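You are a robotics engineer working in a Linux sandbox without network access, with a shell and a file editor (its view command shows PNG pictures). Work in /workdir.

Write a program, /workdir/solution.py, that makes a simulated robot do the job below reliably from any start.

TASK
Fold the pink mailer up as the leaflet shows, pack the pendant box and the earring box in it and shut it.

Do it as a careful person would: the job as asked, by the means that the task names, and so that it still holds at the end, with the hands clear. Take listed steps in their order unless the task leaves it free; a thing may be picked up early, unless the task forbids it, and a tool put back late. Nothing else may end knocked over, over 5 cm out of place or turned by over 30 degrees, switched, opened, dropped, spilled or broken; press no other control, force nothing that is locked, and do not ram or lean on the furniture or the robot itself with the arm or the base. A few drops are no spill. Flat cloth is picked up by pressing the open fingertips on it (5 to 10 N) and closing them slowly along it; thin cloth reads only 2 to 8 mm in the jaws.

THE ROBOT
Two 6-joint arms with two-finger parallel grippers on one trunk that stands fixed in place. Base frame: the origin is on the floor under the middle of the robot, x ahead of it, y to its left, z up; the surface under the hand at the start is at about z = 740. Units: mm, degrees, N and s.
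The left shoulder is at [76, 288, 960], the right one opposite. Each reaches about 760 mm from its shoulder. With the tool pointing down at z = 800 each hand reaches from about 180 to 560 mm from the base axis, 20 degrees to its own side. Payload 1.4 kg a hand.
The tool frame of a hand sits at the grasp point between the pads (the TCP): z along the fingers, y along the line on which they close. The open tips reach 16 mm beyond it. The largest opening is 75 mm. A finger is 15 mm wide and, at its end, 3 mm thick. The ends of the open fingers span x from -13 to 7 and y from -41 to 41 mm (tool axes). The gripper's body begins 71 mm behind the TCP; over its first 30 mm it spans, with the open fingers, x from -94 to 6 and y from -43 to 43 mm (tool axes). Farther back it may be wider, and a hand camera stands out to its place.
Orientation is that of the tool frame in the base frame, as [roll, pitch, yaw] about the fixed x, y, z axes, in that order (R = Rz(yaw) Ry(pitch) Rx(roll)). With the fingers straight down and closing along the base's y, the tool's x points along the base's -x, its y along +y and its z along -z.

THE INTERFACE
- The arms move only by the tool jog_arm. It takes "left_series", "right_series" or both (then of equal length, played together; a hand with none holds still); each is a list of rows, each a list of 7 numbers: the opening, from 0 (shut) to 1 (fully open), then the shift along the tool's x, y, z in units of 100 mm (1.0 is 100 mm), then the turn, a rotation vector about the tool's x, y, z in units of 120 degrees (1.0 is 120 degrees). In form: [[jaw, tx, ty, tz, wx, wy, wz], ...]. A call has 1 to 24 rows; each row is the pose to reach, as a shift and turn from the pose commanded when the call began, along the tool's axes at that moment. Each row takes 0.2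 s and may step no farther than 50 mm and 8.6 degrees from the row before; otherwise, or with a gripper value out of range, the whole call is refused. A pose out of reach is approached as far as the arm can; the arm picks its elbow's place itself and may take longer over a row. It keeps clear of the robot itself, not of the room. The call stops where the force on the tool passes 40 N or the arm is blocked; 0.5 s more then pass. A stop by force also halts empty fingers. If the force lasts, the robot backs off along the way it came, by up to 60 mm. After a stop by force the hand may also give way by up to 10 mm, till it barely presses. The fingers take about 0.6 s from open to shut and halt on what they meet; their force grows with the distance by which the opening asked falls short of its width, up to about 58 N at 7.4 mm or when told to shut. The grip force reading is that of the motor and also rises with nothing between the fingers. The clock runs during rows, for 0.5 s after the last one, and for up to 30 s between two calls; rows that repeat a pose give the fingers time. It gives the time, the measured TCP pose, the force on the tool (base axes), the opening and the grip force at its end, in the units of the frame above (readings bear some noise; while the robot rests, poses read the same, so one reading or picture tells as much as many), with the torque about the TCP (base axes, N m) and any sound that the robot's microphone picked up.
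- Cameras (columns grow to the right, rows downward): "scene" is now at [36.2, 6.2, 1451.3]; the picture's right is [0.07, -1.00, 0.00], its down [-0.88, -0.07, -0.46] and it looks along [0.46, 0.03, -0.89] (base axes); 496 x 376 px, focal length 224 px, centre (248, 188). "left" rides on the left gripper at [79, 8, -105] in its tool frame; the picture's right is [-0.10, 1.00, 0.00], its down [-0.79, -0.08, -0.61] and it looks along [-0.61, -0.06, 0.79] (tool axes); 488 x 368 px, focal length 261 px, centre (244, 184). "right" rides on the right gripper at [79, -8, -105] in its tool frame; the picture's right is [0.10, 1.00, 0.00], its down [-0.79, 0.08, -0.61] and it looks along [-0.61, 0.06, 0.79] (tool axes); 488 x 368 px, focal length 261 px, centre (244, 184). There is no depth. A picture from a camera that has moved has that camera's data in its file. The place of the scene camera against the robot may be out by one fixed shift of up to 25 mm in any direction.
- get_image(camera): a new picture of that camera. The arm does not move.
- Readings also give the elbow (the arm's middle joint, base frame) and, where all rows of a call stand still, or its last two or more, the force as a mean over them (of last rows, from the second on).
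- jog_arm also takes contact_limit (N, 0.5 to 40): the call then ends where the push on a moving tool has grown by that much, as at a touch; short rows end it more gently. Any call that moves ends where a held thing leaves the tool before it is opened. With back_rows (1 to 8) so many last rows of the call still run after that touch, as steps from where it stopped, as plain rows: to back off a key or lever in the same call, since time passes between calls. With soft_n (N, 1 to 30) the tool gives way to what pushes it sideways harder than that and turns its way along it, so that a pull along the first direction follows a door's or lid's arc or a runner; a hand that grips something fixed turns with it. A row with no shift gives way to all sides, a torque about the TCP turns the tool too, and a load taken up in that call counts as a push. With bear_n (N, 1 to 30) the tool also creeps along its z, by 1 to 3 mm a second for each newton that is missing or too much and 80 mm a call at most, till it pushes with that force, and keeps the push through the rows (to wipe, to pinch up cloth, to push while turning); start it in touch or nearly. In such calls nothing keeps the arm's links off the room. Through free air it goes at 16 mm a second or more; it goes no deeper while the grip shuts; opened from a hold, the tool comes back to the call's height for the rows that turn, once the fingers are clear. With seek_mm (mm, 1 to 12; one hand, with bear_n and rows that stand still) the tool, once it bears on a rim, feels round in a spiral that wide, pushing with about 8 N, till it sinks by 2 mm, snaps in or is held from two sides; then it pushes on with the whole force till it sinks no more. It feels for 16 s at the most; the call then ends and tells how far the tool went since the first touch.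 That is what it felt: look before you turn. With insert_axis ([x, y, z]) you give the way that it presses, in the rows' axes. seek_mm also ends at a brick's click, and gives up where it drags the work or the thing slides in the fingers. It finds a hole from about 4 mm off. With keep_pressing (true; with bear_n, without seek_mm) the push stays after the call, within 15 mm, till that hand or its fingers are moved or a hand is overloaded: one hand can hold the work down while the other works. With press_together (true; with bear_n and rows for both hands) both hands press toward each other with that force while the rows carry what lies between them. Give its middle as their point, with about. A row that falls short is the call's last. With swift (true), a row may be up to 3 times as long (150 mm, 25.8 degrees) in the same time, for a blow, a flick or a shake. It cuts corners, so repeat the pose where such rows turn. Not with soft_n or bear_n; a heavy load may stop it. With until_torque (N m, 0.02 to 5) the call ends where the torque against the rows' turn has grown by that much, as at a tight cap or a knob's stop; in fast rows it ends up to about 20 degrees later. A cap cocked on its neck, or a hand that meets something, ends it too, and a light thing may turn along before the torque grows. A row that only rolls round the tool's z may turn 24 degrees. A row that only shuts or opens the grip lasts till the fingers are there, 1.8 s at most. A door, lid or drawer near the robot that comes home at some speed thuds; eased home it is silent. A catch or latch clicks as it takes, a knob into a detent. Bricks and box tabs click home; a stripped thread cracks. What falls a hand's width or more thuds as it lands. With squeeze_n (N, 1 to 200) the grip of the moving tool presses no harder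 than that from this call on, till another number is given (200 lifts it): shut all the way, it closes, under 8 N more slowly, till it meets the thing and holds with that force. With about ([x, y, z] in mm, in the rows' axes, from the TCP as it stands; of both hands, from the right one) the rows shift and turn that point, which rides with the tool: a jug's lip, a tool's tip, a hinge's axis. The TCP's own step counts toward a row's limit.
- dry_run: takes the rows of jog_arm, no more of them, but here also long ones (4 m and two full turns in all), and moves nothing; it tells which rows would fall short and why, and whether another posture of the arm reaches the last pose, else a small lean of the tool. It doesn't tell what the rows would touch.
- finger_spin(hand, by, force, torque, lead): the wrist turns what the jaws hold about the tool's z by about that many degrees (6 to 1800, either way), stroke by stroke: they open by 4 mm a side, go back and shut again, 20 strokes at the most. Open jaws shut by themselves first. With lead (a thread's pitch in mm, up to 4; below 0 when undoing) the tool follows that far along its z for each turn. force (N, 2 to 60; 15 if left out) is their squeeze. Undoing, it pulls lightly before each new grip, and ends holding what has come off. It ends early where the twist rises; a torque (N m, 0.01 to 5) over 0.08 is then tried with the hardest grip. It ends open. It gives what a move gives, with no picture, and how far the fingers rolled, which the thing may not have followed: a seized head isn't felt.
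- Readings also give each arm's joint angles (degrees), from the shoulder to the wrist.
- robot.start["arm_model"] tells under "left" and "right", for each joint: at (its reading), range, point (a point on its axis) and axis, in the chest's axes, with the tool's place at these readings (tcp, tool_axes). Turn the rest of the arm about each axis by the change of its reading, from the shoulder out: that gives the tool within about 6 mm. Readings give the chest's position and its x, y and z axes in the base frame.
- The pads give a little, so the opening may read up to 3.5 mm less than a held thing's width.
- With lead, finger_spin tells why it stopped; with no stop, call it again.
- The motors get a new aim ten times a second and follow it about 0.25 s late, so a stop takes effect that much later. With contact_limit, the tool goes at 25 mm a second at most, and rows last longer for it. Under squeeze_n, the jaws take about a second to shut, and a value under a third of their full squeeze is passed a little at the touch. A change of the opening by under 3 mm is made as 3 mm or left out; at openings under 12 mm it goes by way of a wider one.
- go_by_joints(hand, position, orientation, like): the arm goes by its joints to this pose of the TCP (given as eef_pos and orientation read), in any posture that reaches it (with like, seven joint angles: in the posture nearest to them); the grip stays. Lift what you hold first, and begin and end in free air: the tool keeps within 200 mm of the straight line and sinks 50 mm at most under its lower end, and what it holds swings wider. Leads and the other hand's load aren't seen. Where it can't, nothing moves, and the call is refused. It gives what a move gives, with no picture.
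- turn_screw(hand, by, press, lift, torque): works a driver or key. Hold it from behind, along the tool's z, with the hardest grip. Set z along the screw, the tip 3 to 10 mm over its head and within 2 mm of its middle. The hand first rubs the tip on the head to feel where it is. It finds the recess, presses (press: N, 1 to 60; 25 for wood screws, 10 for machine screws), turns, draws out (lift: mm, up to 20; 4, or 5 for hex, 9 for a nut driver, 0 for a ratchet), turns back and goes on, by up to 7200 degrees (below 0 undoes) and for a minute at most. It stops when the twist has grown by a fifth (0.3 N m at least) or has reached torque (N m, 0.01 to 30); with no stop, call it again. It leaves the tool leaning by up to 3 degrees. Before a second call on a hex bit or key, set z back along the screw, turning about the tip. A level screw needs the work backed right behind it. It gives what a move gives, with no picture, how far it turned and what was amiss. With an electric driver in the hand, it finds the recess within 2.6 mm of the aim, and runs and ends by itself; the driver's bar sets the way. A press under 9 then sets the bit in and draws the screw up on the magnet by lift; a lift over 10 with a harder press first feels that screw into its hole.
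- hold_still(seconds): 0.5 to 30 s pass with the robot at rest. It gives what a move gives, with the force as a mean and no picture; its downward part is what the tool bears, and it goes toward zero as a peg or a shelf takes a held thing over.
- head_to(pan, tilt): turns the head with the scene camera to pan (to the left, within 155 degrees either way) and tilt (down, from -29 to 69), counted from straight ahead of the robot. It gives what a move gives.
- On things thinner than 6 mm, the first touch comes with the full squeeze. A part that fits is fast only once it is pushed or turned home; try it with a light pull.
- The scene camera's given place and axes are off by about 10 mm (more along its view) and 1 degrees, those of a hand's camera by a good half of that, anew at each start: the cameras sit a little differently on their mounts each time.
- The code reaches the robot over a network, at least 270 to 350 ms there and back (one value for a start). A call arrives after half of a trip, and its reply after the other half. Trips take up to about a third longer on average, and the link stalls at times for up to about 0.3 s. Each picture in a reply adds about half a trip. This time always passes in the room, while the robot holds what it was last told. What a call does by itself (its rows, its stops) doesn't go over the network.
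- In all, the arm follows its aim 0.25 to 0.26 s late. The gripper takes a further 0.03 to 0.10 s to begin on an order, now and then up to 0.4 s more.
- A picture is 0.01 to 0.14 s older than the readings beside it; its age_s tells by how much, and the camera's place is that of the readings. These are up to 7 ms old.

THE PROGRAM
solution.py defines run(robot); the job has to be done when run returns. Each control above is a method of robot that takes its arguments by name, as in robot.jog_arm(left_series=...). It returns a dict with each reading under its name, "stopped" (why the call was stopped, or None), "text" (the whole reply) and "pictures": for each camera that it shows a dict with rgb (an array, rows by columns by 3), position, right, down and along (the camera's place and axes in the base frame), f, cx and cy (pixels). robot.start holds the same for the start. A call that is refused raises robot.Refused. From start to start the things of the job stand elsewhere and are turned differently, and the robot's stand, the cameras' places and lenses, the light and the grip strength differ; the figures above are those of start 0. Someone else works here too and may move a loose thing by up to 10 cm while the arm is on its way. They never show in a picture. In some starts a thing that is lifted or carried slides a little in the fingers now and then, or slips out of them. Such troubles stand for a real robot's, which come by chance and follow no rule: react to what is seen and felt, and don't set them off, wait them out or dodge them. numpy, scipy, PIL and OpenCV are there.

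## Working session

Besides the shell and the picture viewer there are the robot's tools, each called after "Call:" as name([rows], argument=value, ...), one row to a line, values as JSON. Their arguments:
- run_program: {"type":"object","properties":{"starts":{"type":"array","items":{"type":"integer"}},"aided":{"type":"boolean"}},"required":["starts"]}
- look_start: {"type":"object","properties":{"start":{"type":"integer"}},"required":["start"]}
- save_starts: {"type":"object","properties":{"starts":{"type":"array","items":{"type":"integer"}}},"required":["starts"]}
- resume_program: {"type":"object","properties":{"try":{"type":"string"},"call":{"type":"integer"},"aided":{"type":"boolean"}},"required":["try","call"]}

Start 0 reads:
time: 0.0
left_eef_pos: [324.3, 83.2, 952.5]
left_orientation: [179.9, 0.2, 180.0]
left_ft_force: [-0.4, 0.4, 0.2]
left_ft_torque: [0.0, 0.0, 0.01]
left_opening: 74.9
left_finger_force: 0.0
left_joint angles: [35.2, 23.3, 0.0, 82.6, 73.9, 90.2, 35.2]
left_elbow: [162.1, 228.1, 1202.1]
right_eef_pos: [356.0, -169.7, 952.2]
right_orientation: [179.7, 0.0, -179.9]
right_ft_force: [0.0, 0.2, 0.1]
right_ft_torque: [0.01, 0.02, -0.04]
right_opening: 74.9
right_finger_force: 0.1
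right_joint angles: [20.9, 20.4, 0.0, 86.7, 72.8, 89.8, 20.8]
right_elbow: [165.1, -260.2, 1207.1]
chest position: [0.1, 0.1, 960.0]
chest axes: [[1.0, 0.0, 0.0], [0.0, 1.0, 0.0], [0.0, 0.0, 1.0]]
head pan, tilt: [4.3, 62.4]
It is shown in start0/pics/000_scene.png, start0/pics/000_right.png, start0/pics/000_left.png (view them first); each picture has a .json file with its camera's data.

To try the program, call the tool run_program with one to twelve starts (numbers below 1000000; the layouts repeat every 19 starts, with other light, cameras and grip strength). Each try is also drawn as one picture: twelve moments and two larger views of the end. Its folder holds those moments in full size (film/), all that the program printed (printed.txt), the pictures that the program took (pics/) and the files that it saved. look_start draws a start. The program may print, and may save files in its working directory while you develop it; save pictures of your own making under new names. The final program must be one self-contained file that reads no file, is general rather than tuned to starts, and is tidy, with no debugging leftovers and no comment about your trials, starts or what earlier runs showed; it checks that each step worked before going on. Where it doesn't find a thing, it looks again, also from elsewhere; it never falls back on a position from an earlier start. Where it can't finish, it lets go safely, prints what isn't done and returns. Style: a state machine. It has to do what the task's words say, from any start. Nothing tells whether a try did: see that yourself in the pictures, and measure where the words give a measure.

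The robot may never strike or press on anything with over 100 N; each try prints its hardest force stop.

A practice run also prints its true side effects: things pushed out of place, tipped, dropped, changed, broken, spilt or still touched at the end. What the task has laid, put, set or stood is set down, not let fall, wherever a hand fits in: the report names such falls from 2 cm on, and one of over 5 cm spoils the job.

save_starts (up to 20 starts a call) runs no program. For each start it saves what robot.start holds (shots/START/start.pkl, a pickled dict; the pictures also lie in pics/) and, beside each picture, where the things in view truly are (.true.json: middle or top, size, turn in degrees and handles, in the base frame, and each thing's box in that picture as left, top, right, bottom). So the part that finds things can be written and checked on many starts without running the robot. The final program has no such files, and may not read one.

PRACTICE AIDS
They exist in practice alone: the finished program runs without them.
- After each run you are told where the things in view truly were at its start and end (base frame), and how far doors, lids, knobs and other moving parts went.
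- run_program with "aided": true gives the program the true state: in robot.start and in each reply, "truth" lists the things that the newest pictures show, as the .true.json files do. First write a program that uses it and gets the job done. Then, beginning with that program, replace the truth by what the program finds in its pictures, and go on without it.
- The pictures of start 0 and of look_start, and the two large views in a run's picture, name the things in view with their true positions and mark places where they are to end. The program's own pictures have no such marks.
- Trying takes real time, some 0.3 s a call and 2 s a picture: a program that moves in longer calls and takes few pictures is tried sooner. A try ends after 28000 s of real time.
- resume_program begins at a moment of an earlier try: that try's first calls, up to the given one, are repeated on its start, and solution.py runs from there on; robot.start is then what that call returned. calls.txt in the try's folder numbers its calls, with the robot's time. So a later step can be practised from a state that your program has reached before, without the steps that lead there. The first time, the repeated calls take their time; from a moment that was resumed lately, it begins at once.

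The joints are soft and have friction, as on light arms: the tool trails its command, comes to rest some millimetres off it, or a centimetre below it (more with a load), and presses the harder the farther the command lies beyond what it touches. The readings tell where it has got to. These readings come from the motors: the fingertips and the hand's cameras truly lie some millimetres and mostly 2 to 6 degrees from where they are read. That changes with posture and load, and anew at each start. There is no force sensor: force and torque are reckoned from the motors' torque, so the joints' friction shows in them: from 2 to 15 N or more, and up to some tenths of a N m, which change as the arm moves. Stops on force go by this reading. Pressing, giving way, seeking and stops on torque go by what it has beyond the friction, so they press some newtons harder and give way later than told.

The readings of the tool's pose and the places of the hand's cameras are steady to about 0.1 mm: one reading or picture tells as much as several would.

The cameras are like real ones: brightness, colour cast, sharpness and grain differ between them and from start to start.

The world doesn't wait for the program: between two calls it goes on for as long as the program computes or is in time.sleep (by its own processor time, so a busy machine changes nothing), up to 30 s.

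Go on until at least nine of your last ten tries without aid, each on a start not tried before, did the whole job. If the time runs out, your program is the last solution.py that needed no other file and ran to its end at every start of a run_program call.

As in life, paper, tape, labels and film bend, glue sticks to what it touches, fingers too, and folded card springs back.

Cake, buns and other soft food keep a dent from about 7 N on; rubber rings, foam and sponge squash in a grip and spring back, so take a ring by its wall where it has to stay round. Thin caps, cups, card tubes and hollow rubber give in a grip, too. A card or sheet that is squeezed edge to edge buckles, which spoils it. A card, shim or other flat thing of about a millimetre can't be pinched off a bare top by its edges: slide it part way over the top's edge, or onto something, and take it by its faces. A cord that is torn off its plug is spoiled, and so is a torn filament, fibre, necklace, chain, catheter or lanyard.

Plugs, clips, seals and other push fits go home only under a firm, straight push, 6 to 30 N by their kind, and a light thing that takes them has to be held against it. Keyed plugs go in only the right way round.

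```bash
cd /workdir; ls -laR . | head -50; cat start0/pics/*.json; nproc; free -g; python3 -V
```

```text
.:
total 16
drwxr-xr-x  4 agent agent 4096 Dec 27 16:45 .
drwxr-xr-x 22 root  root  4096 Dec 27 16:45 ..
drwxr-xr-x  2 agent agent 4096 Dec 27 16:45 pics
drwxr-xr-x  3 agent agent 4096 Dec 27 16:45 start0

./pics:
total 8
drwxr-xr-x 2 agent agent 4096 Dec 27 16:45 .
drwxr-xr-x 4 agent agent 4096 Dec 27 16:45 ..

./start0:
total 12
drwxr-xr-x 3 agent agent 4096 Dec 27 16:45 .
drwxr-xr-x 4 agent agent 4096 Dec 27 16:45 ..
drwxr-xr-x 2 agent agent 4096 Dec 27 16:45 pics

./start0/pics:
total 744
drwxr-xr-x 2 agent agent   4096 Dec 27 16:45 .
drwxr-xr-x 3 agent agent   4096 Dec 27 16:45 ..
-rw-r--r-- 1 agent agent    193 Jan  1  1970 000_left.json
-rw-r--r-- 1 agent agent 232187 Jan  1  1970 000_left.png
-rw-r--r-- 1 agent agent    197 Jan  1  1970 000_right.json
-rw-r--r-- 1 agent agent 240396 Jan  1  1970 000_right.png
-rw-r--r-- 1 agent agent    192 Jan  1  1970 000_scene.json
-rw-r--r-- 1 agent agent 262757 Jan  1  1970 000_scene.png
{"position": [245.0, 89.7, 1056.2], "right": [0.099, 0.9951, 0.0011], "down": [0.7848, -0.0787, 0.6147], "along": [0.6118, -0.06, -0.7887], "f": 261.2, "cx": 244.0, "cy": 184.0, "age_s": 0.022}{"position": [277.5, -177.1, 1055.9], "right": [-0.0977, 0.9952, 0.0043], "down": [0.7874, 0.0747, 0.6119], "along": [0.6086, 0.0631, -0.7909], "f": 261.2, "cx": 244.0, "cy": 184.0, "age_s": 0.044}{"position": [36.2, 6.2, 1451.3], "right": [0.075, -0.9972, 0.0], "down": [-0.8838, -0.0665, -0.4631], "along": [0.4618, 0.0347, -0.8863], "f": 224.2, "cx": 248.0, "cy": 188.0, "age_s": 0.042}2
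               total        used        free      shared  buff/cache   available
Mem:               3           0           3           0           0           3
Swap:              0           0           0
Python 3.13.15
```

View /workdir/start0/pics/000_scene.png

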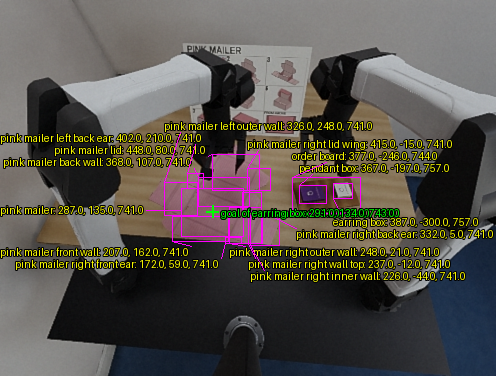

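View /workdir/start0/pics/000_right.png

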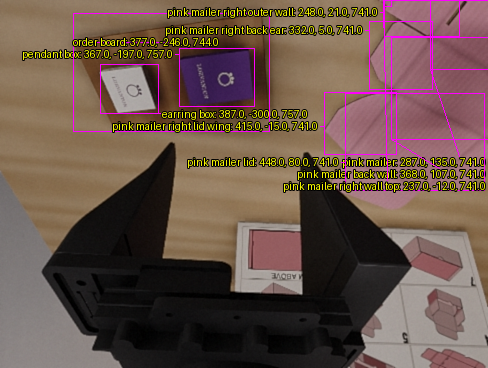

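View /workdir/start0/pics/000_left.png

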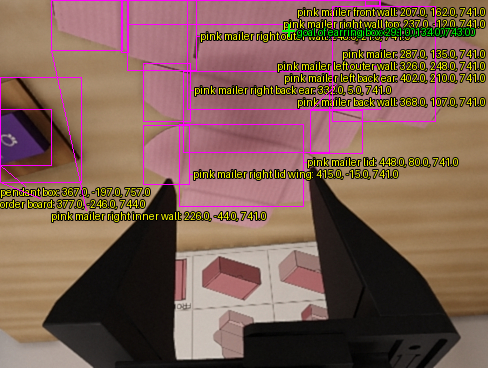

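Call:
save_starts(starts=[0,1,2,3,4,5,6,7,8,9,10,11,12,13,14,15,16,17,18])

```text
shots/0: start.pkl, pics/000_scene.true.json, pics/000_right.true.json, pics/000_left.true.json
shots/1: start.pkl, pics/000_scene.true.json, pics/000_right.true.json, pics/000_left.true.json
shots/2: start.pkl, pics/000_scene.true.json, pics/000_right.true.json, pics/000_left.true.json
shots/3: start.pkl, pics/000_scene.true.json, pics/000_right.true.json, pics/000_left.true.json
shots/4: start.pkl, pics/000_scene.true.json, pics/000_right.true.json, pics/000_left.true.json
shots/5: start.pkl, pics/000_scene.true.json, pics/000_right.true.json, pics/000_left.true.json
shots/6: start.pkl, pics/000_scene.true.json, pics/000_right.true.json, pics/000_left.true.json
shots/7: start.pkl, pics/000_scene.true.json, pics/000_right.true.json, pics/000_left.true.json
shots/8: start.pkl, pics/000_scene.true.json, pics/000_right.true.json, pics/000_left.true.json
shots/9: start.pkl, pics/000_scene.true.json, pics/000_right.true.json, pics/000_left.true.json
shots/10: start.pkl, pics/000_scene.true.json, pics/000_right.true.json, pics/000_left.true.json
shots/11: start.pkl, pics/000_scene.true.json, pics/000_right.true.json, pics/000_left.true.json
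shots/12: start.pkl, pics/000_scene.true.json, pics/000_right.true.json, pics/000_left.true.json
shots/13: start.pkl, pics/000_scene.true.json, pics/000_right.true.json, pics/000_left.true.json
shots/14: start.pkl, pics/000_scene.true.json, pics/000_right.true.json, pics/000_left.true.json
shots/15: start.pkl, pics/000_scene.true.json, pics/000_right.true.json, pics/000_left.true.json
shots/16: start.pkl, pics/000_scene.true.json, pics/000_right.true.json, pics/000_left.true.json
shots/17: start.pkl, pics/000_scene.true.json, pics/000_right.true.json, pics/000_left.true.json
shots/18: start.pkl, pics/000_scene.true.json, pics/000_right.true.json, pics/000_left.true.json
```

Call:
look_start(start=1)

```text
time: 0.0
left_eef_pos: [334.7, 205.5, 952.1]
left_orientation: [-179.5, -0.2, 179.8]
left_ft_force: [0.2, 0.4, -0.5]
left_ft_torque: [0.0, -0.01, 0.02]
left_opening: 75.1
left_finger_force: 0.1
left_joint angles: [16.2, 13.5, 0.0, 95.9, 70.7, 89.5, 16.0]
left_elbow: [137.9, 277.0, 1217.0]
right_eef_pos: [353.2, -491.2, 951.1]
right_orientation: [-179.2, 0.2, 179.9]
right_ft_force: [0.0, 0.7, 0.8]
right_ft_torque: [-0.01, 0.0, 0.02]
right_opening: 75.1
right_finger_force: 0.1
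right_joint angles: [-29.3, 25.4, 0.0, 80.0, 74.1, 90.6, -29.2]
right_elbow: [176.0, -365.2, 1199.1]
chest position: [0.0, 0.2, 960.0]
chest axes: [[1.0, 0.0, 0.0], [0.0, 1.0, 0.0], [0.0, 0.0, 1.0]]
head pan, tilt: [-3.7, 64.2]
pictures: runs/002_start1/pics/000_scene.png, runs/002_start1/pics/000_right.png, runs/002_start1/pics/000_left.png
```

```bash
cd /workdir; cat shots/0/pics/000_scene.true.json; echo; ls shots/0/pics; python3 -c "
import pickle
d=pickle.load(open('shots/0/start.pkl','rb'))
for k,v in d.items():
    if k=='pictures':
        for c,p in v.items(): print(c,{a:(b if a!='rgb' else b.shape) for a,b in p.items()})
    else: print(k,':',v)
"
```

```text
{"time_s": 0.0, "things": [{"name": "pink mailer", "centre": [287.0, 135.0, 741.0], "size": [176.0, 108.0, 3.0], "yaw": -109.0, "tilt": 0, "foot_top_z": [740.0, 743.0], "box": [181, 188, 243, 236]}, {"name": "pendant box", "centre": [367.0, -197.0, 757.0], "size": [52.0, 76.0, 18.0], "yaw": 11.0, "tilt": 0, "foot_top_z": [748.0, 766.0], "box": [299, 185, 326, 203]}, {"name": "pink mailer inside", "top": [291.0, 134.0, 743.0], "size": [132.0, 81.0], "yaw": -109.0}, {"name": "earring box", "centre": [387.0, -300.0, 757.0], "size": [48.0, 48.0, 18.0], "yaw": 11.0, "tilt": 0, "foot_top_z": [748.0, 766.0], "box": [333, 183, 352, 198]}, {"name": "pink mailer back wall", "centre": [368.0, 107.0, 741.0], "moves": "turns", "axis": [-0.32, -0.95, 0.0], "pivot": [338.0, 117.0, 741.0], "now": -0.0, "shut_open": [90.0, 0.0], "box": [198, 177, 249, 206]}, {"name": "order board", "centre": [377.0, -246.0, 744.0], "size": [110.0, 210.0, 8.0], "yaw": 11.0, "tilt": 0, "foot_top_z": [740.0, 748.0], "box": [292, 177, 360, 213]}, {"name": "pink mailer right back ear", "centre": [332.0, 5.0, 741.0], "handles": [[322.0, -11.0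, 741.0]], "moves": "turns", "axis": [-0.95, 0.32, 0.0], "pivot": [341.0, 26.0, 741.0], "now": 0.0, "shut_open": [90.0, 0.0], "box": [242, 192, 261, 211]}, {"name": "pink mailer right outer wall", "centre": [248.0, 21.0, 741.0], "moves": "turns", "axis": [-0.95, 0.32, 0.0], "pivot": [259.0, 51.0, 741.0], "now": -0.0, "shut_open": [90.0, 0.0], "box": [229, 207, 261, 243]}, {"name": "pink mailer lid", "centre": [448.0, 80.0, 741.0], "moves": "turns", "axis": [-0.32, -0.95, 0.0], "pivot": [398.0, 97.0, 741.0], "now": -0.0, "shut_open": [90.0, 0.0], "box": [212, 154, 259, 190]}, {"name": "pink mailer right wall top", "centre": [237.0, -12.0, 741.0], "moves": "turns", "axis": [-0.95, 0.32, 0.0], "pivot": [238.0, -8.0, 741.0], "now": 0.0, "shut_open": [90.0, 0.0], "box": [248, 215, 262, 243]}, {"name": "pink mailer right lid wing", "centre": [415.0, -15.0, 741.0], "handles": [[418.0, -40.0, 741.0]], "moves": "turns", "axis": [-0.95, 0.32, 0.0], "pivot": [421.0, 7.0, 741.0], "now": 0.0, "shut_open": [90.0, 0.0], "box": [247, 168, 270, 190]}, {"name": "pink mailer front wall", "centre": [207.0, 162.0, 741.0], "moves": "turns", "axis": [0.32, 0.95, 0.0], "pivot": [236.0, 152.0, 741.0], "now": 0.0, "shut_open": [90.0, 0.0], "box": [172, 216, 228, 241]}, {"name": "pink mailer left back ear", "centre": [402.0, 210.0, 741.0], "handles": [[404.0, 229.0, 741.0]], "moves": "turns", "axis": [0.95, -0.32, 0.0], "pivot": [397.0, 187.0, 741.0], "now": 0.0, "shut_open": [90.0, 0.0], "box": [187, 173, 203, 188]}, {"name": "pink mailer right front ear", "centre": [172.0, 59.0, 741.0], "handles": [[170.0, 41.0, 741.0]], "moves": "turns", "axis": [-0.95, 0.32, 0.0], "pivot": [178.0, 83.0, 741.0], "now": -0.0, "shut_open": [90.0, 0.0], "box": [225, 237, 241, 243]}, {"name": "pink mailer left outer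 wall", "centre": [326.0, 248.0, 741.0], "moves": "turns", "axis": [0.95, -0.32, 0.0], "pivot": [316.0, 218.0, 741.0], "now": -0.0, "shut_open": [90.0, 0.0], "box": [164, 182, 197, 215]}, {"name": "pink mailer right inner wall", "centre": [226.0, -44.0, 741.0], "handles": [[218.0, -66.0, 741.0]], "moves": "turns", "axis": [-0.95, 0.32, 0.0], "pivot": [236.0, -15.0, 741.0], "now": 0.0, "shut_open": [90.0, 0.0], "box": [250, 215, 279, 245]}]}
000_left.json
000_left.png
000_left.true.json
000_right.json
000_right.png
000_right.true.json
000_scene.json
000_scene.png
000_scene.true.json
stopped : None
text : time: 0.0
left_eef_pos: [324.3, 83.2, 952.5]
left_orientation: [179.9, 0.2, 180.0]
left_ft_force: [-0.4, 0.4, 0.2]
left_ft_torque: [0.0, 0.0, 0.01]
left_opening: 74.9
left_finger_force: 0.0
left_joint angles: [35.2, 23.3, 0.0, 82.6, 73.9, 90.2, 35.2]
left_elbow: [162.1, 228.1, 1202.1]
right_eef_pos: [356.0, -169.7, 952.2]
right_orientation: [179.7, 0.0, -179.9]
right_ft_force: [0.0, 0.2, 0.1]
right_ft_torque: [0.01, 0.02, -0.04]
right_opening: 74.9
right_finger_force: 0.1
right_joint angles: [20.9, 20.4, 0.0, 86.7, 72.8, 89.8, 20.8]
right_elbow: [165.1, -260.2, 1207.1]
chest position: [0.1, 0.1, 960.0]
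chest axes: [[1.0, 0.0, 0.0], [0.0, 1.0, 0.0], [0.0, 0.0, 1.0]]
head pan, tilt: [4.3, 62.4]
time : 0.0
left_eef_pos : [324.3, 83.2, 952.5]
left_orientation : [179.9, 0.2, 180.0]
left_ft_force : [-0.4, 0.4, 0.2]
left_ft_torque : [0.0, 0.0, 0.01]
left_opening : 74.9
left_finger_force : 0.0
left_joint angles : [35.2, 23.3, 0.0, 82.6, 73.9, 90.2, 35.2]
left_elbow : [162.1, 228.1, 1202.1]
right_eef_pos : [356.0, -169.7, 952.2]
right_orientation : [179.7, 0.0, -179.9]
right_ft_force : [0.0, 0.2, 0.1]
right_ft_torque : [0.01, 0.02, -0.04]
right_opening : 74.9
right_finger_force : 0.1
right_joint angles : [20.9, 20.4, 0.0, 86.7, 72.8, 89.8, 20.8]
right_elbow : [165.1, -260.2, 1207.1]
chest position : [0.1, 0.1, 960.0]
chest axes : [[1.0, 0.0, 0.0], [0.0, 1.0, 0.0], [0.0, 0.0, 1.0]]
head pan, tilt : [4.3, 62.4]
scene {'position': array([  36.2,    6.2, 1451.3]), 'right': array([ 0.075 , -0.9972,  0.    ]), 'down': array([-0.8838, -0.0665, -0.4631]), 'along': array([ 0.4618,  0.0347, -0.8863]), 'f': 224.2, 'cx': 248.0, 'cy': 188.0, 'age_s': 0.042, 'rgb': (376, 496, 3)}
right {'position': array([ 277.5, -177.1, 1055.9]), 'right': array([-0.0977,  0.9952,  0.0043]), 'down': array([0.7874, 0.0747, 0.6119]), 'along': array([ 0.6086,  0.0631, -0.7909]), 'f': 261.2, 'cx': 244.0, 'cy': 184.0, 'age_s': 0.044, 'rgb': (368, 488, 3)}
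left {'position': array([ 245. ,   89.7, 1056.2]), 'right': array([0.099 , 0.9951, 0.0011]), 'down': array([ 0.7848, -0.0787,  0.6147]), 'along': array([ 0.6118, -0.06  , -0.7887]), 'f': 261.2, 'cx': 244.0, 'cy': 184.0, 'age_s': 0.022, 'rgb': (368, 488, 3)}
arm_model : {'left': {'at': [35.21, 23.3, 0.0, 82.62, 73.94, 90.2, 35.18], 'range': [[-148.0, 173.0], [-88.0, 118.0], [0.0, 0.0], [2.0, 175.0], [-88.0, 88.0], [2.0, 178.0], [-118.0, 118.0]], 'point': [[60.0, 300.0, -40.9], [76.3, 288.4, 0.0], [76.3, 288.4, 0.0], [161.6, 228.2, 242.5], [367.6, 82.9, 233.0], [400.0, 60.1, 159.1], [367.9, 82.9, 123.7]], 'axis': [[0.0, 0.0, -1.0], [0.5766, 0.817, 0.0], [0.0, 0.0, 0.0], [0.5766, 0.817, 0.0], [0.5766, 0.817, 0.0], [0.817, -0.5766, 0.0024], [-0.004, -0.0014, 1.0]], 'slides': [False, False, False, False, False, False, False], 'tcp': [324.4, 83.1, -7.5], 'tool_axes': [[-1.0, 0.0005, -0.004], [0.0005, 1.0, 0.0014], [0.004, 0.0014, -1.0]]}, 'right': {'at': [20.85, 20.4, 0.0, 86.73, 72.77, 89.75, 20.79], 'range': [[-148.0, 173.0], [-88.0, 118.0], [0.0, 0.0], [2.0, 175.0], [-88.0, 88.0], [2.0, 178.0], [-118.0, 118.0]], 'point': [[60.0, -300.0, -40.9], [78.7, -292.9, 0.0], [78.7, -292.9, 0.0], [164.7, -260.1, 247.4], [400.0, -170.5, 232.6], [437.0, -156.4, 158.7], [400.1, -170.3, 123.3]], 'axis': [[0.0, 0.0, 1.0], [-0.356, 0.9345, 0.0], [0.0, 0.0, 0.0], [-0.356, 0.9345, 0.0], [-0.356, 0.9345, 0.0], [-0.9345, -0.356, -0.0016], [0.0, 0.0046, -1.0]], 'slides': [False, False, False, False, False, False, False], 'tcp': [356.1, -169.7, -7.7], 'tool_axes': [[-1.0, -0.001, 0.0], [-0.001, 1.0, 0.0046], [0.0, 0.0046, -1.0]]}}
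```

View /workdir/runs/002_start1/pics/000_scene.png

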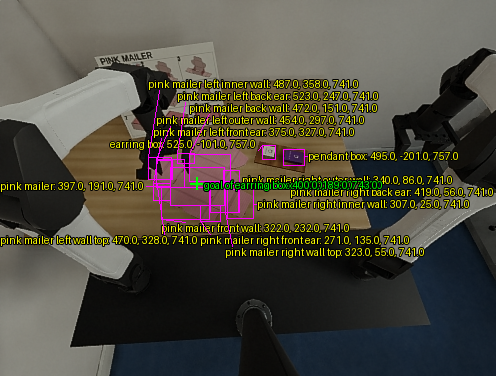

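```bash
cd /workdir; mkdir -p dev v; cat > dev/tab.py <<'E'
import json,pickle
for s in range(19):
    th={}
    for c in ('scene','left','right'):
        for t in json.load(open(f'shots/{s}/pics/000_{c}.true.json'))['things']: th[t['name']]=t
    d=pickle.load(open(f'shots/{s}/start.pkl','rb'))
    print(s, *[(n[:8],th[n].get('centre',th[n].get('top')),th[n]['size'],th[n]['yaw']) for n in ('pink mailer','pink mailer inside','pendant box','earring box','order board') if n in th], [n for n in th if not n.startswith('pink') and n not in ('pendant box','earring box','order board')], d['left_eef_pos'], d['right_eef_pos'],d['head pan, tilt'], d['chest position'])
E
python3 dev/tab.py
python3 -c "
from PIL import Image
ims=[Image.open(f'shots/{s}/pics/000_scene.png') for s in range(19)]
W=Image.new('RGB',(496*4,376*3))
for i,m in enumerate(ims[:12]): W.paste(m,((i%4)*496,(i//4)*376))
W.save('v/a.png')
Image.open('shots/0/pics/000_scene.png').crop((140,30,400,260)).resize((1300,1150),Image.LANCZOS).save('v/b.png')
"
```

```text
0 ('pink mai', [287.0, 135.0, 741.0], [176.0, 108.0, 3.0], -109.0) ('pink mai', [291.0, 134.0, 743.0], [132.0, 81.0], -109.0) ('pendant ', [367.0, -197.0, 757.0], [52.0, 76.0, 18.0], 11.0) ('earring ', [387.0, -300.0, 757.0], [48.0, 48.0, 18.0], 11.0) ('order bo', [377.0, -246.0, 744.0], [110.0, 210.0, 8.0], 11.0) [] [324.3, 83.2, 952.5] [356.0, -169.7, 952.2] [4.3, 62.4] [0.1, 0.1, 960.0]
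1 ('pink mai', [397.0, 191.0, 741.0], [176.0, 108.0, 3.0], -118.0) ('pink mai', [400.0, 189.0, 743.0], [132.0, 81.0], -118.0) ('pendant ', [495.0, -201.0, 757.0], [52.0, 76.0, 18.0], 164.0) ('earring ', [525.0, -101.0, 757.0], [48.0, 48.0, 18.0], 164.0) [] [334.7, 205.5, 952.1] [353.2, -491.2, 951.1] [-3.7, 64.2] [0.0, 0.2, 960.0]
2 ('pink mai', [387.0, 190.0, 741.0], [176.0, 108.0, 3.0], -100.0) ('pink mai', [391.0, 190.0, 743.0], [132.0, 81.0], -100.0) ('pendant ', [508.0, -114.0, 757.0], [52.0, 76.0, 18.0], -38.0) ('earring ', [443.0, -197.0, 757.0], [48.0, 48.0, 18.0], -38.0) [] [352.5, 178.7, 952.4] [280.5, -437.1, 997.1] [18.1, 55.3] [0.1, 0.1, 960.0]
3 ('pink mai', [364.0, 71.0, 741.0], [176.0, 108.0, 3.0], -100.0) ('pink mai', [368.0, 70.0, 743.0], [132.0, 81.0], -100.0) ('pendant ', [474.0, -262.0, 757.0], [52.0, 76.0, 18.0], -111.0) ('earring ', [376.0, -224.0, 757.0], [48.0, 48.0, 18.0], -111.0) ('order bo', [428.0, -244.0, 744.0], [110.0, 210.0, 8.0], -111.0) [] [263.3, 76.0, 975.8] [346.5, -187.7, 952.4] [-8.4, 62.5] [-0.1, 0.1, 960.0]
4 ('pink mai', [424.0, -25.0, 741.0], [176.0, 108.0, 3.0], -105.0) ('pink mai', [428.0, -26.0, 743.0], [132.0, 81.0], -105.0) ('pendant ', [517.0, -282.0, 757.0], [52.0, 76.0, 18.0], -56.0) ('earring ', [430.0, -341.0, 757.0], [48.0, 48.0, 18.0], -56.0) ('order bo', [476.0, -310.0, 744.0], [110.0, 210.0, 8.0], -56.0) [] [301.1, 394.7, 950.3] [205.6, -519.7, 973.7] [-10.0, 62.1] [-0.1, 0.1, 960.0]
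5 ('pink mai', [367.0, 188.0, 741.0], [176.0, 108.0, 3.0], -124.0) ('pink mai', [370.0, 186.0, 743.0], [132.0, 81.0], -124.0) ('pendant ', [294.0, -219.0, 757.0], [52.0, 76.0, 18.0], 175.0) ('earring ', [304.0, -114.0, 757.0], [48.0, 48.0, 18.0], 175.0) ('order bo', [299.0, -169.0, 744.0], [110.0, 210.0, 8.0], 175.0) [] [281.0, 179.4, 1006.5] [259.8, -81.3, 1019.9] [11.2, 66.1] [-0.1, -0.1, 960.1]
6 ('pink mai', [495.0, 218.0, 741.0], [176.0, 108.0, 3.0], -101.0) ('pink mai', [498.0, 217.0, 743.0], [132.0, 81.0], -101.0) ('pendant ', [577.0, -188.0, 757.0], [52.0, 76.0, 18.0], 157.0) ('earring ', [618.0, -91.0, 757.0], [48.0, 48.0, 18.0], 157.0) [] [318.5, 232.1, 997.1] [356.4, -485.7, 952.2] [1.2, 62.6] [-0.0, 0.0, 959.8]
7 ('pink mai', [290.0, 56.0, 741.0], [176.0, 108.0, 3.0], -68.0) ('pink mai', [293.0, 57.0, 743.0], [132.0, 81.0], -68.0) ('pendant ', [389.0, -315.0, 757.0], [52.0, 76.0, 18.0], -173.0) ('earring ', [376.0, -210.0, 757.0], [48.0, 48.0, 18.0], -173.0) ('order bo', [383.0, -265.0, 744.0], [110.0, 210.0, 8.0], -173.0) [] [271.9, 34.8, 952.6] [371.9, -241.6, 952.2] [-6.4, 64.6] [-0.1, -0.0, 960.0]
8 ('pink mai', [382.0, 155.0, 741.0], [176.0, 108.0, 3.0], -53.0) ('pink mai', [385.0, 158.0, 743.0], [132.0, 81.0], -53.0) ('pendant ', [494.0, -193.0, 757.0], [52.0, 76.0, 18.0], -119.0) ('earring ', [403.0, -142.0, 757.0], [48.0, 48.0, 18.0], -119.0) [] [305.9, 132.0, 952.7] [341.3, -506.0, 951.1] [17.8, 64.4] [0.0, 0.1, 960.0]
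9 ('pink mai', [338.0, 101.0, 741.0], [176.0, 108.0, 3.0], -72.0) ('pink mai', [342.0, 102.0, 743.0], [132.0, 81.0], -72.0) ('pendant ', [439.0, -204.0, 757.0], [52.0, 76.0, 18.0], 41.0) ('earring ', [508.0, -283.0, 757.0], [48.0, 48.0, 18.0], 41.0) [] [320.1, 98.4, 977.7] [246.4, -480.8, 972.2] [2.4, 60.8] [0.2, -0.1, 960.0]
10 ('pink mai', [434.0, 232.0, 741.0], [176.0, 108.0, 3.0], -92.0) ('pink mai', [438.0, 232.0, 743.0], [132.0, 81.0], -92.0) ('pendant ', [509.0, -93.0, 757.0], [52.0, 76.0, 18.0], -23.0) ('earring ', [468.0, -189.0, 757.0], [48.0, 48.0, 18.0], -23.0) [] [288.9, 167.5, 1023.8] [286.7, -423.7, 990.3] [-1.4, 60.4] [-0.1, -0.1, 960.1]
11 ('pink mai', [300.0, 146.0, 741.0], [176.0, 108.0, 3.0], -86.0) ('pink mai', [304.0, 146.0, 743.0], [132.0, 81.0], -86.0) ('pendant ', [386.0, -269.0, 757.0], [52.0, 76.0, 18.0], 70.0) ('earring ', [485.0, -305.0, 757.0], [48.0, 48.0, 18.0], 70.0) [] [314.4, 105.7, 952.4] [249.4, -477.4, 983.4] [-11.7, 64.9] [-0.2, -0.1, 960.0]
12 ('pink mai', [290.0, 248.0, 741.0], [176.0, 108.0, 3.0], -66.0) ('pink mai', [293.0, 249.0, 743.0], [132.0, 81.0], -66.0) ('pendant ', [371.0, -163.0, 757.0], [52.0, 76.0, 18.0], -172.0) ('earring ', [357.0, -59.0, 757.0], [48.0, 48.0, 18.0], -172.0) ('order bo', [364.0, -114.0, 744.0], [110.0, 210.0, 8.0], -172.0) [] [302.8, 252.9, 952.6] [269.3, -46.2, 952.0] [11.9, 65.2] [0.2, 0.0, 960.0]
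13 ('pink mai', [338.0, 166.0, 741.0], [176.0, 108.0, 3.0], -113.0) ('pink mai', [342.0, 164.0, 743.0], [132.0, 81.0], -113.0) ('pendant ', [403.0, -161.0, 757.0], [52.0, 76.0, 18.0], 126.0) ('earring ', [487.0, -99.0, 757.0], [48.0, 48.0, 18.0], 126.0) [] [331.8, 207.7, 952.2] [355.9, -491.7, 951.8] [12.3, 65.4] [-0.0, -0.0, 960.1]
14 ('pink mai', [287.0, 137.0, 741.0], [176.0, 108.0, 3.0], -75.0) ('pink mai', [291.0, 138.0, 743.0], [132.0, 81.0], -75.0) ('pendant ', [486.0, -256.0, 757.0], [52.0, 76.0, 18.0], -97.0) ('earring ', [382.0, -243.0, 757.0], [48.0, 48.0, 18.0], -97.0) [] [251.0, 108.1, 1021.8] [255.1, -474.2, 976.9] [7.5, 68.8] [0.3, 0.1, 960.0]
15 ('pink mai', [313.0, 165.0, 741.0], [176.0, 108.0, 3.0], -103.0) ('pink mai', [316.0, 164.0, 743.0], [132.0, 81.0], -103.0) ('pendant ', [444.0, -218.0, 757.0], [52.0, 76.0, 18.0], -135.0) ('earring ', [369.0, -144.0, 757.0], [48.0, 48.0, 18.0], -135.0) [] [377.7, 186.0, 952.3] [343.3, -503.8, 953.1] [-6.5, 65.5] [0.0, -0.2, 960.2]
16 ('pink mai', [289.0, 53.0, 741.0], [176.0, 108.0, 3.0], -71.0) ('pink mai', [293.0, 55.0, 743.0], [132.0, 81.0], -71.0) ('pendant ', [388.0, -245.0, 757.0], [52.0, 76.0, 18.0], 135.0) ('earring ', [462.0, -171.0, 757.0], [48.0, 48.0, 18.0], 135.0) ('order bo', [423.0, -210.0, 744.0], [110.0, 210.0, 8.0], 135.0) [] [317.7, 99.5, 952.7] [359.9, -221.0, 952.3] [-13.2, 64.8] [0.0, 0.1, 960.3]
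17 ('pink mai', [356.0, 166.0, 741.0], [176.0, 108.0, 3.0], -114.0) ('pink mai', [360.0, 164.0, 743.0], [132.0, 81.0], -114.0) ('pendant ', [406.0, -163.0, 757.0], [52.0, 76.0, 18.0], -72.0) ('earring ', [306.0, -195.0, 757.0], [48.0, 48.0, 18.0], -72.0) [] [289.9, 164.2, 992.6] [272.9, -445.3, 983.6] [-3.7, 65.2] [0.0, 0.2, 960.0]
18 ('pink mai', [346.0, 238.0, 741.0], [176.0, 108.0, 3.0], -70.0) ('pink mai', [350.0, 239.0, 743.0], [132.0, 81.0], -70.0) ('pendant ', [419.0, -123.0, 757.0], [52.0, 76.0, 18.0], -19.0) ('earring ', [385.0, -223.0, 757.0], [48.0, 48.0, 18.0], -19.0) [] [277.9, 187.4, 1011.8] [290.2, -420.1, 994.6] [4.7, 59.7] [0.1, -0.0, 960.0]
```

View /workdir/v/a.png

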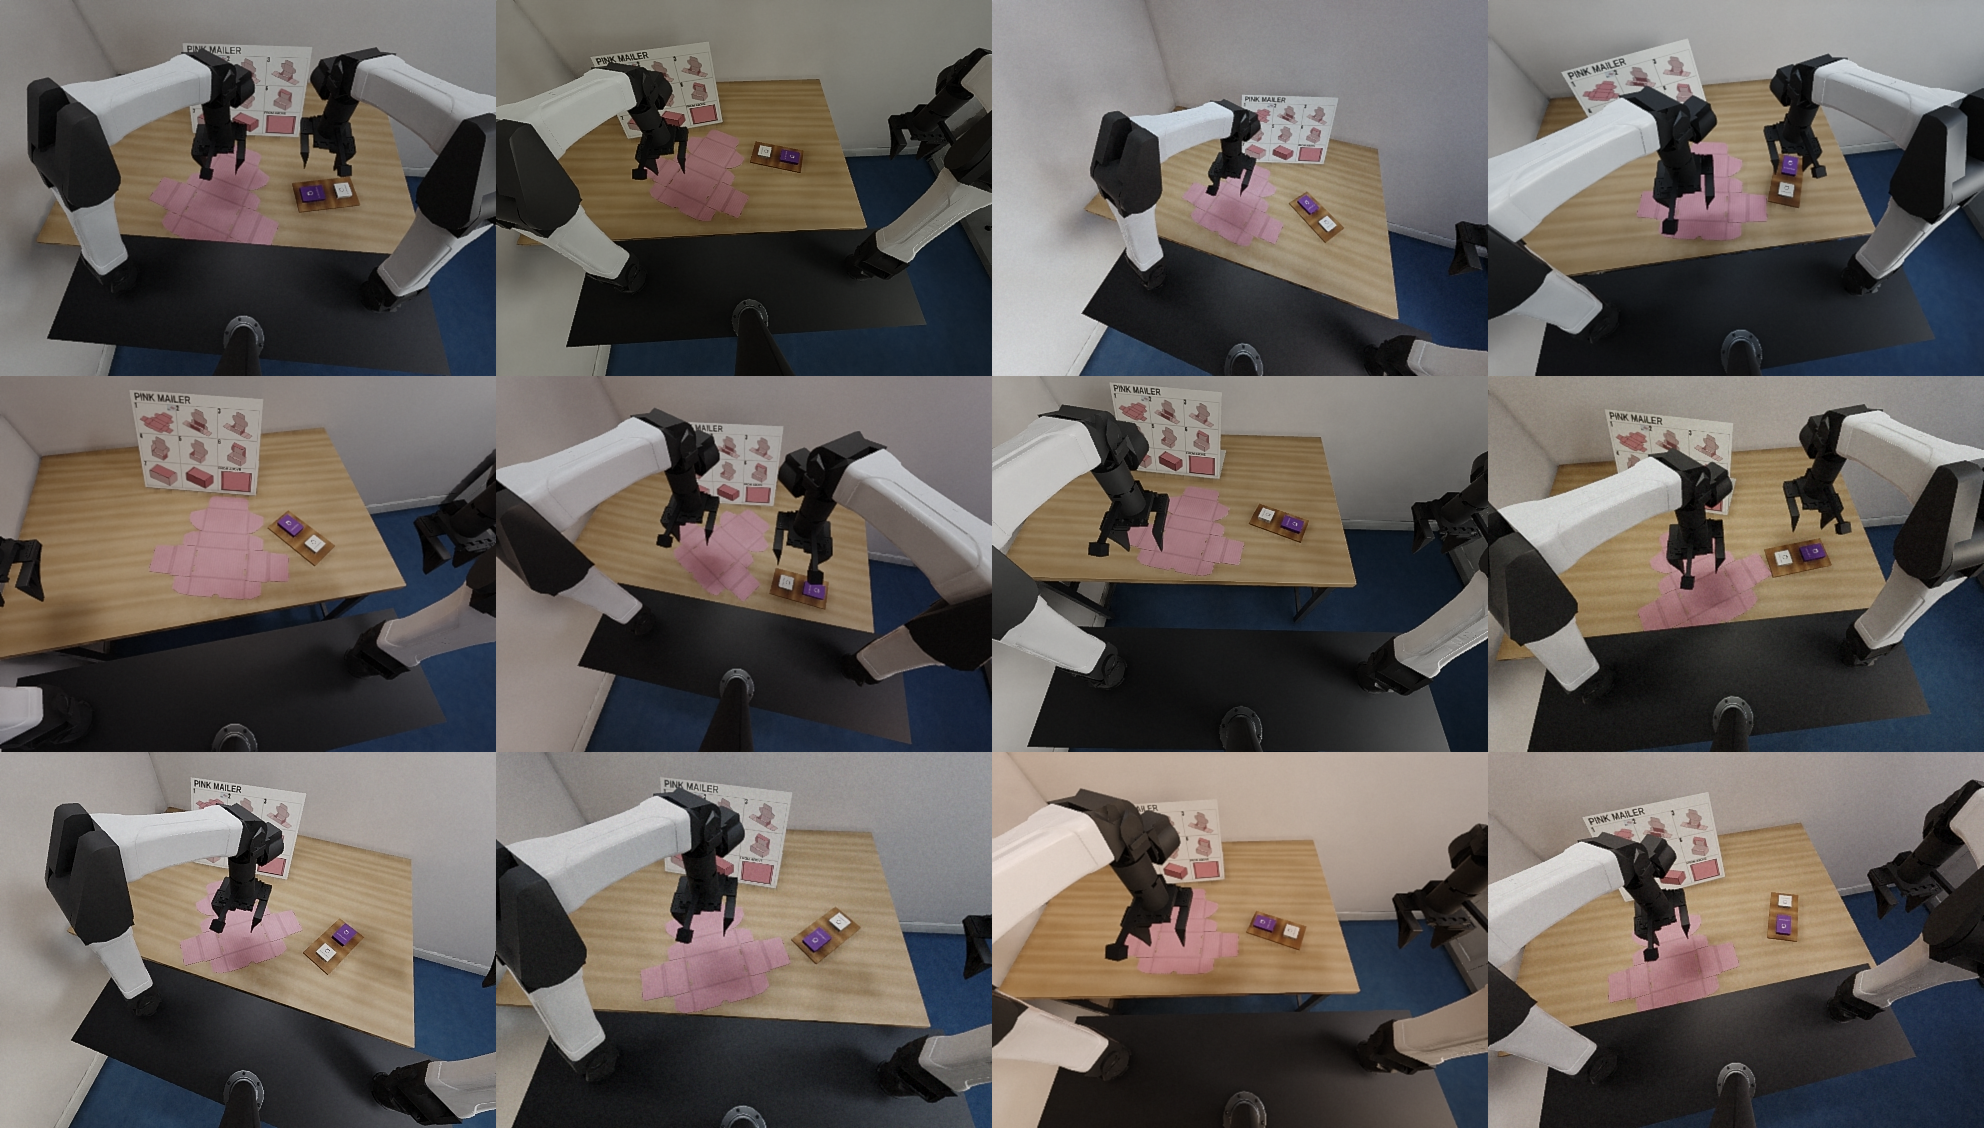

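View /workdir/v/b.png

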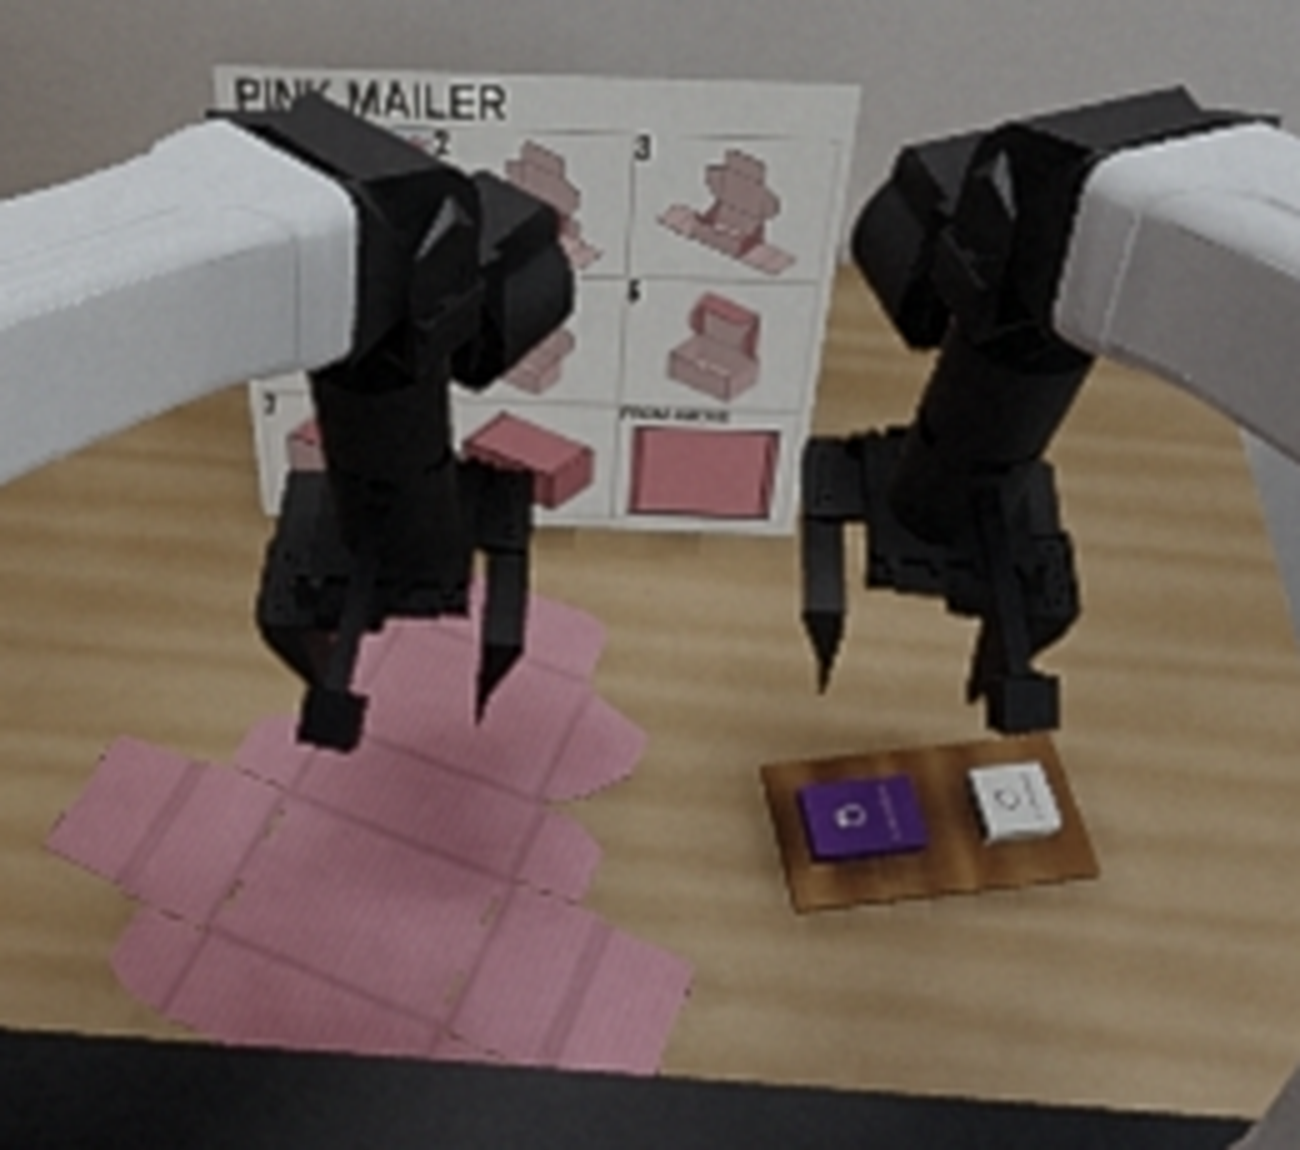

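```bash
cd /workdir; python3 - <<'E'
import json,pickle,numpy as np
th={}
for s in (4,):
    for c in ('scene','left','right'):
        for t in json.load(open(f'shots/{s}/pics/000_{c}.true.json'))['things']: th[t['name']]=t
m=th['pink mailer']; a=np.radians(m['yaw']+90); R=np.array([[np.cos(a),-np.sin(a),0],[np.sin(a),np.cos(a),0],[0,0,1]])
c=np.array(m['centre'])
for n,t in th.items():
    if 'pivot' in t:
        f=lambda p:np.round(R.T@(np.array(p)-c),1)
        print(n,'centre',f(t['centre']),'pivot',f(t['pivot']),'axis',np.round(R.T@t['axis'],1),'h',[f(h) for h in t.get('handles',[])],t['shut_open'],t['now'])
d=pickle.load(open('shots/4/start.pkl','rb'))
p=d['pictures']['scene']
def ray(u,v): return p['along']+p['right']*(u-p['cx'])/p['f']+p['down']*(v-p['cy'])/p['f']
for u,v in ((143,112),(257,119),(200,115)):
    r=ray(u,v); print(p['position']+r*(745-p['position'][2])/r[2])
for u,v in ((130,15),(263,23)):
    r=ray(u,v); print([np.round(p['position']+r*(z-p['position'][2])/r[2]) for z in (950,1000,1050)])
print(d['text'])
E
python3 -c "
from PIL import Image
Image.open('shots/4/pics/000_scene.png').crop((110,0,350,240)).resize((1200,1200),Image.LANCZOS).save('v/b.png')
"
```

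```text
pink mailer left inner wall centre [ -1.  189.2   0. ] pivot [ -1.  158.1   0. ] axis [1. 0. 0.] h [array([ -0.9, 212. ,   0. ])] [90.0, 0.0] 0.0
pink mailer left front ear centre [-84.8 107.7   0. ] pivot [-86.8  84.4   0. ] axis [1. 0. 0.] h [array([-81.4, 126.2,   0. ])] [90.0, 0.0] -0.0
pink mailer left wall top centre [ -1.2 155.    0. ] pivot [ -1.1 150.9   0. ] axis [1. 0. 0.] h [] [90.0, 0.0] 0.0
pink mailer left outer wall centre [ -1.  119.8   0. ] pivot [-0.7 87.8  0. ] axis [1. 0. 0.] h [] [90.0, 0.0] -0.0
pink mailer right inner wall centre [   1.  -189.2    0. ] pivot [   1.  -158.1    0. ] axis [-1. -0.  0.] h [array([   1.2, -213. ,    0. ])] [90.0, 0.0] 0.0
pink mailer right wall top centre [   0.2 -155.2    0. ] pivot [ 1.000e-01 -1.511e+02  0.000e+00] axis [-1. -0.  0.] h [] [90.0, 0.0] 0.0
pink mailer front wall centre [-85.9  -0.2   0. ] pivot [-53.9   0.1   0. ] axis [-0.  1.  0.] h [] [90.0, 0.0] 0.0
[814.1958763 273.1499936 745.       ]
[ 698.93443586 -166.98182115  745.        ]
[758.70043231  50.85350424 745.        ]
[array([1108.,  252.,  950.]), array([1001.,  226., 1000.]), array([ 894.,  199., 1050.])]
[array([ 967., -235.,  950.]), array([ 874., -213., 1000.]), array([ 782., -191., 1050.])]
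time: 0.0
left_eef_pos: [301.1, 394.7, 950.3]
left_orientation: [179.4, -0.2, 180.0]
left_ft_force: [0.9, -0.1, -0.5]
left_ft_torque: [0.05, -0.02, -0.01]
left_opening: 75.1
left_finger_force: 0.0
left_joint angles: [-18.0, 6.6, 0.0, 104.4, 69.0, 90.7, -18.0]
left_elbow: [108.1, 314.7, 1222.0]
right_eef_pos: [205.6, -519.7, 973.7]
right_orientation: [-178.9, 0.0, 179.9]
right_ft_force: [1.1, 0.3, -0.2]
right_ft_torque: [-0.04, -0.01, -0.04]
right_opening: 75.1
right_finger_force: 0.0
right_joint angles: [-48.9, 3.2, 0.0, 102.8, 73.2, 90.7, -48.8]
right_elbow: [83.1, -325.8, 1223.9]
chest position: [-0.1, 0.1, 960.0]
chest axes: [[1.0, 0.0, 0.0], [0.0, 1.0, 0.0], [0.0, 0.0, 1.0]]
head pan, tilt: [-10.0, 62.1]
```

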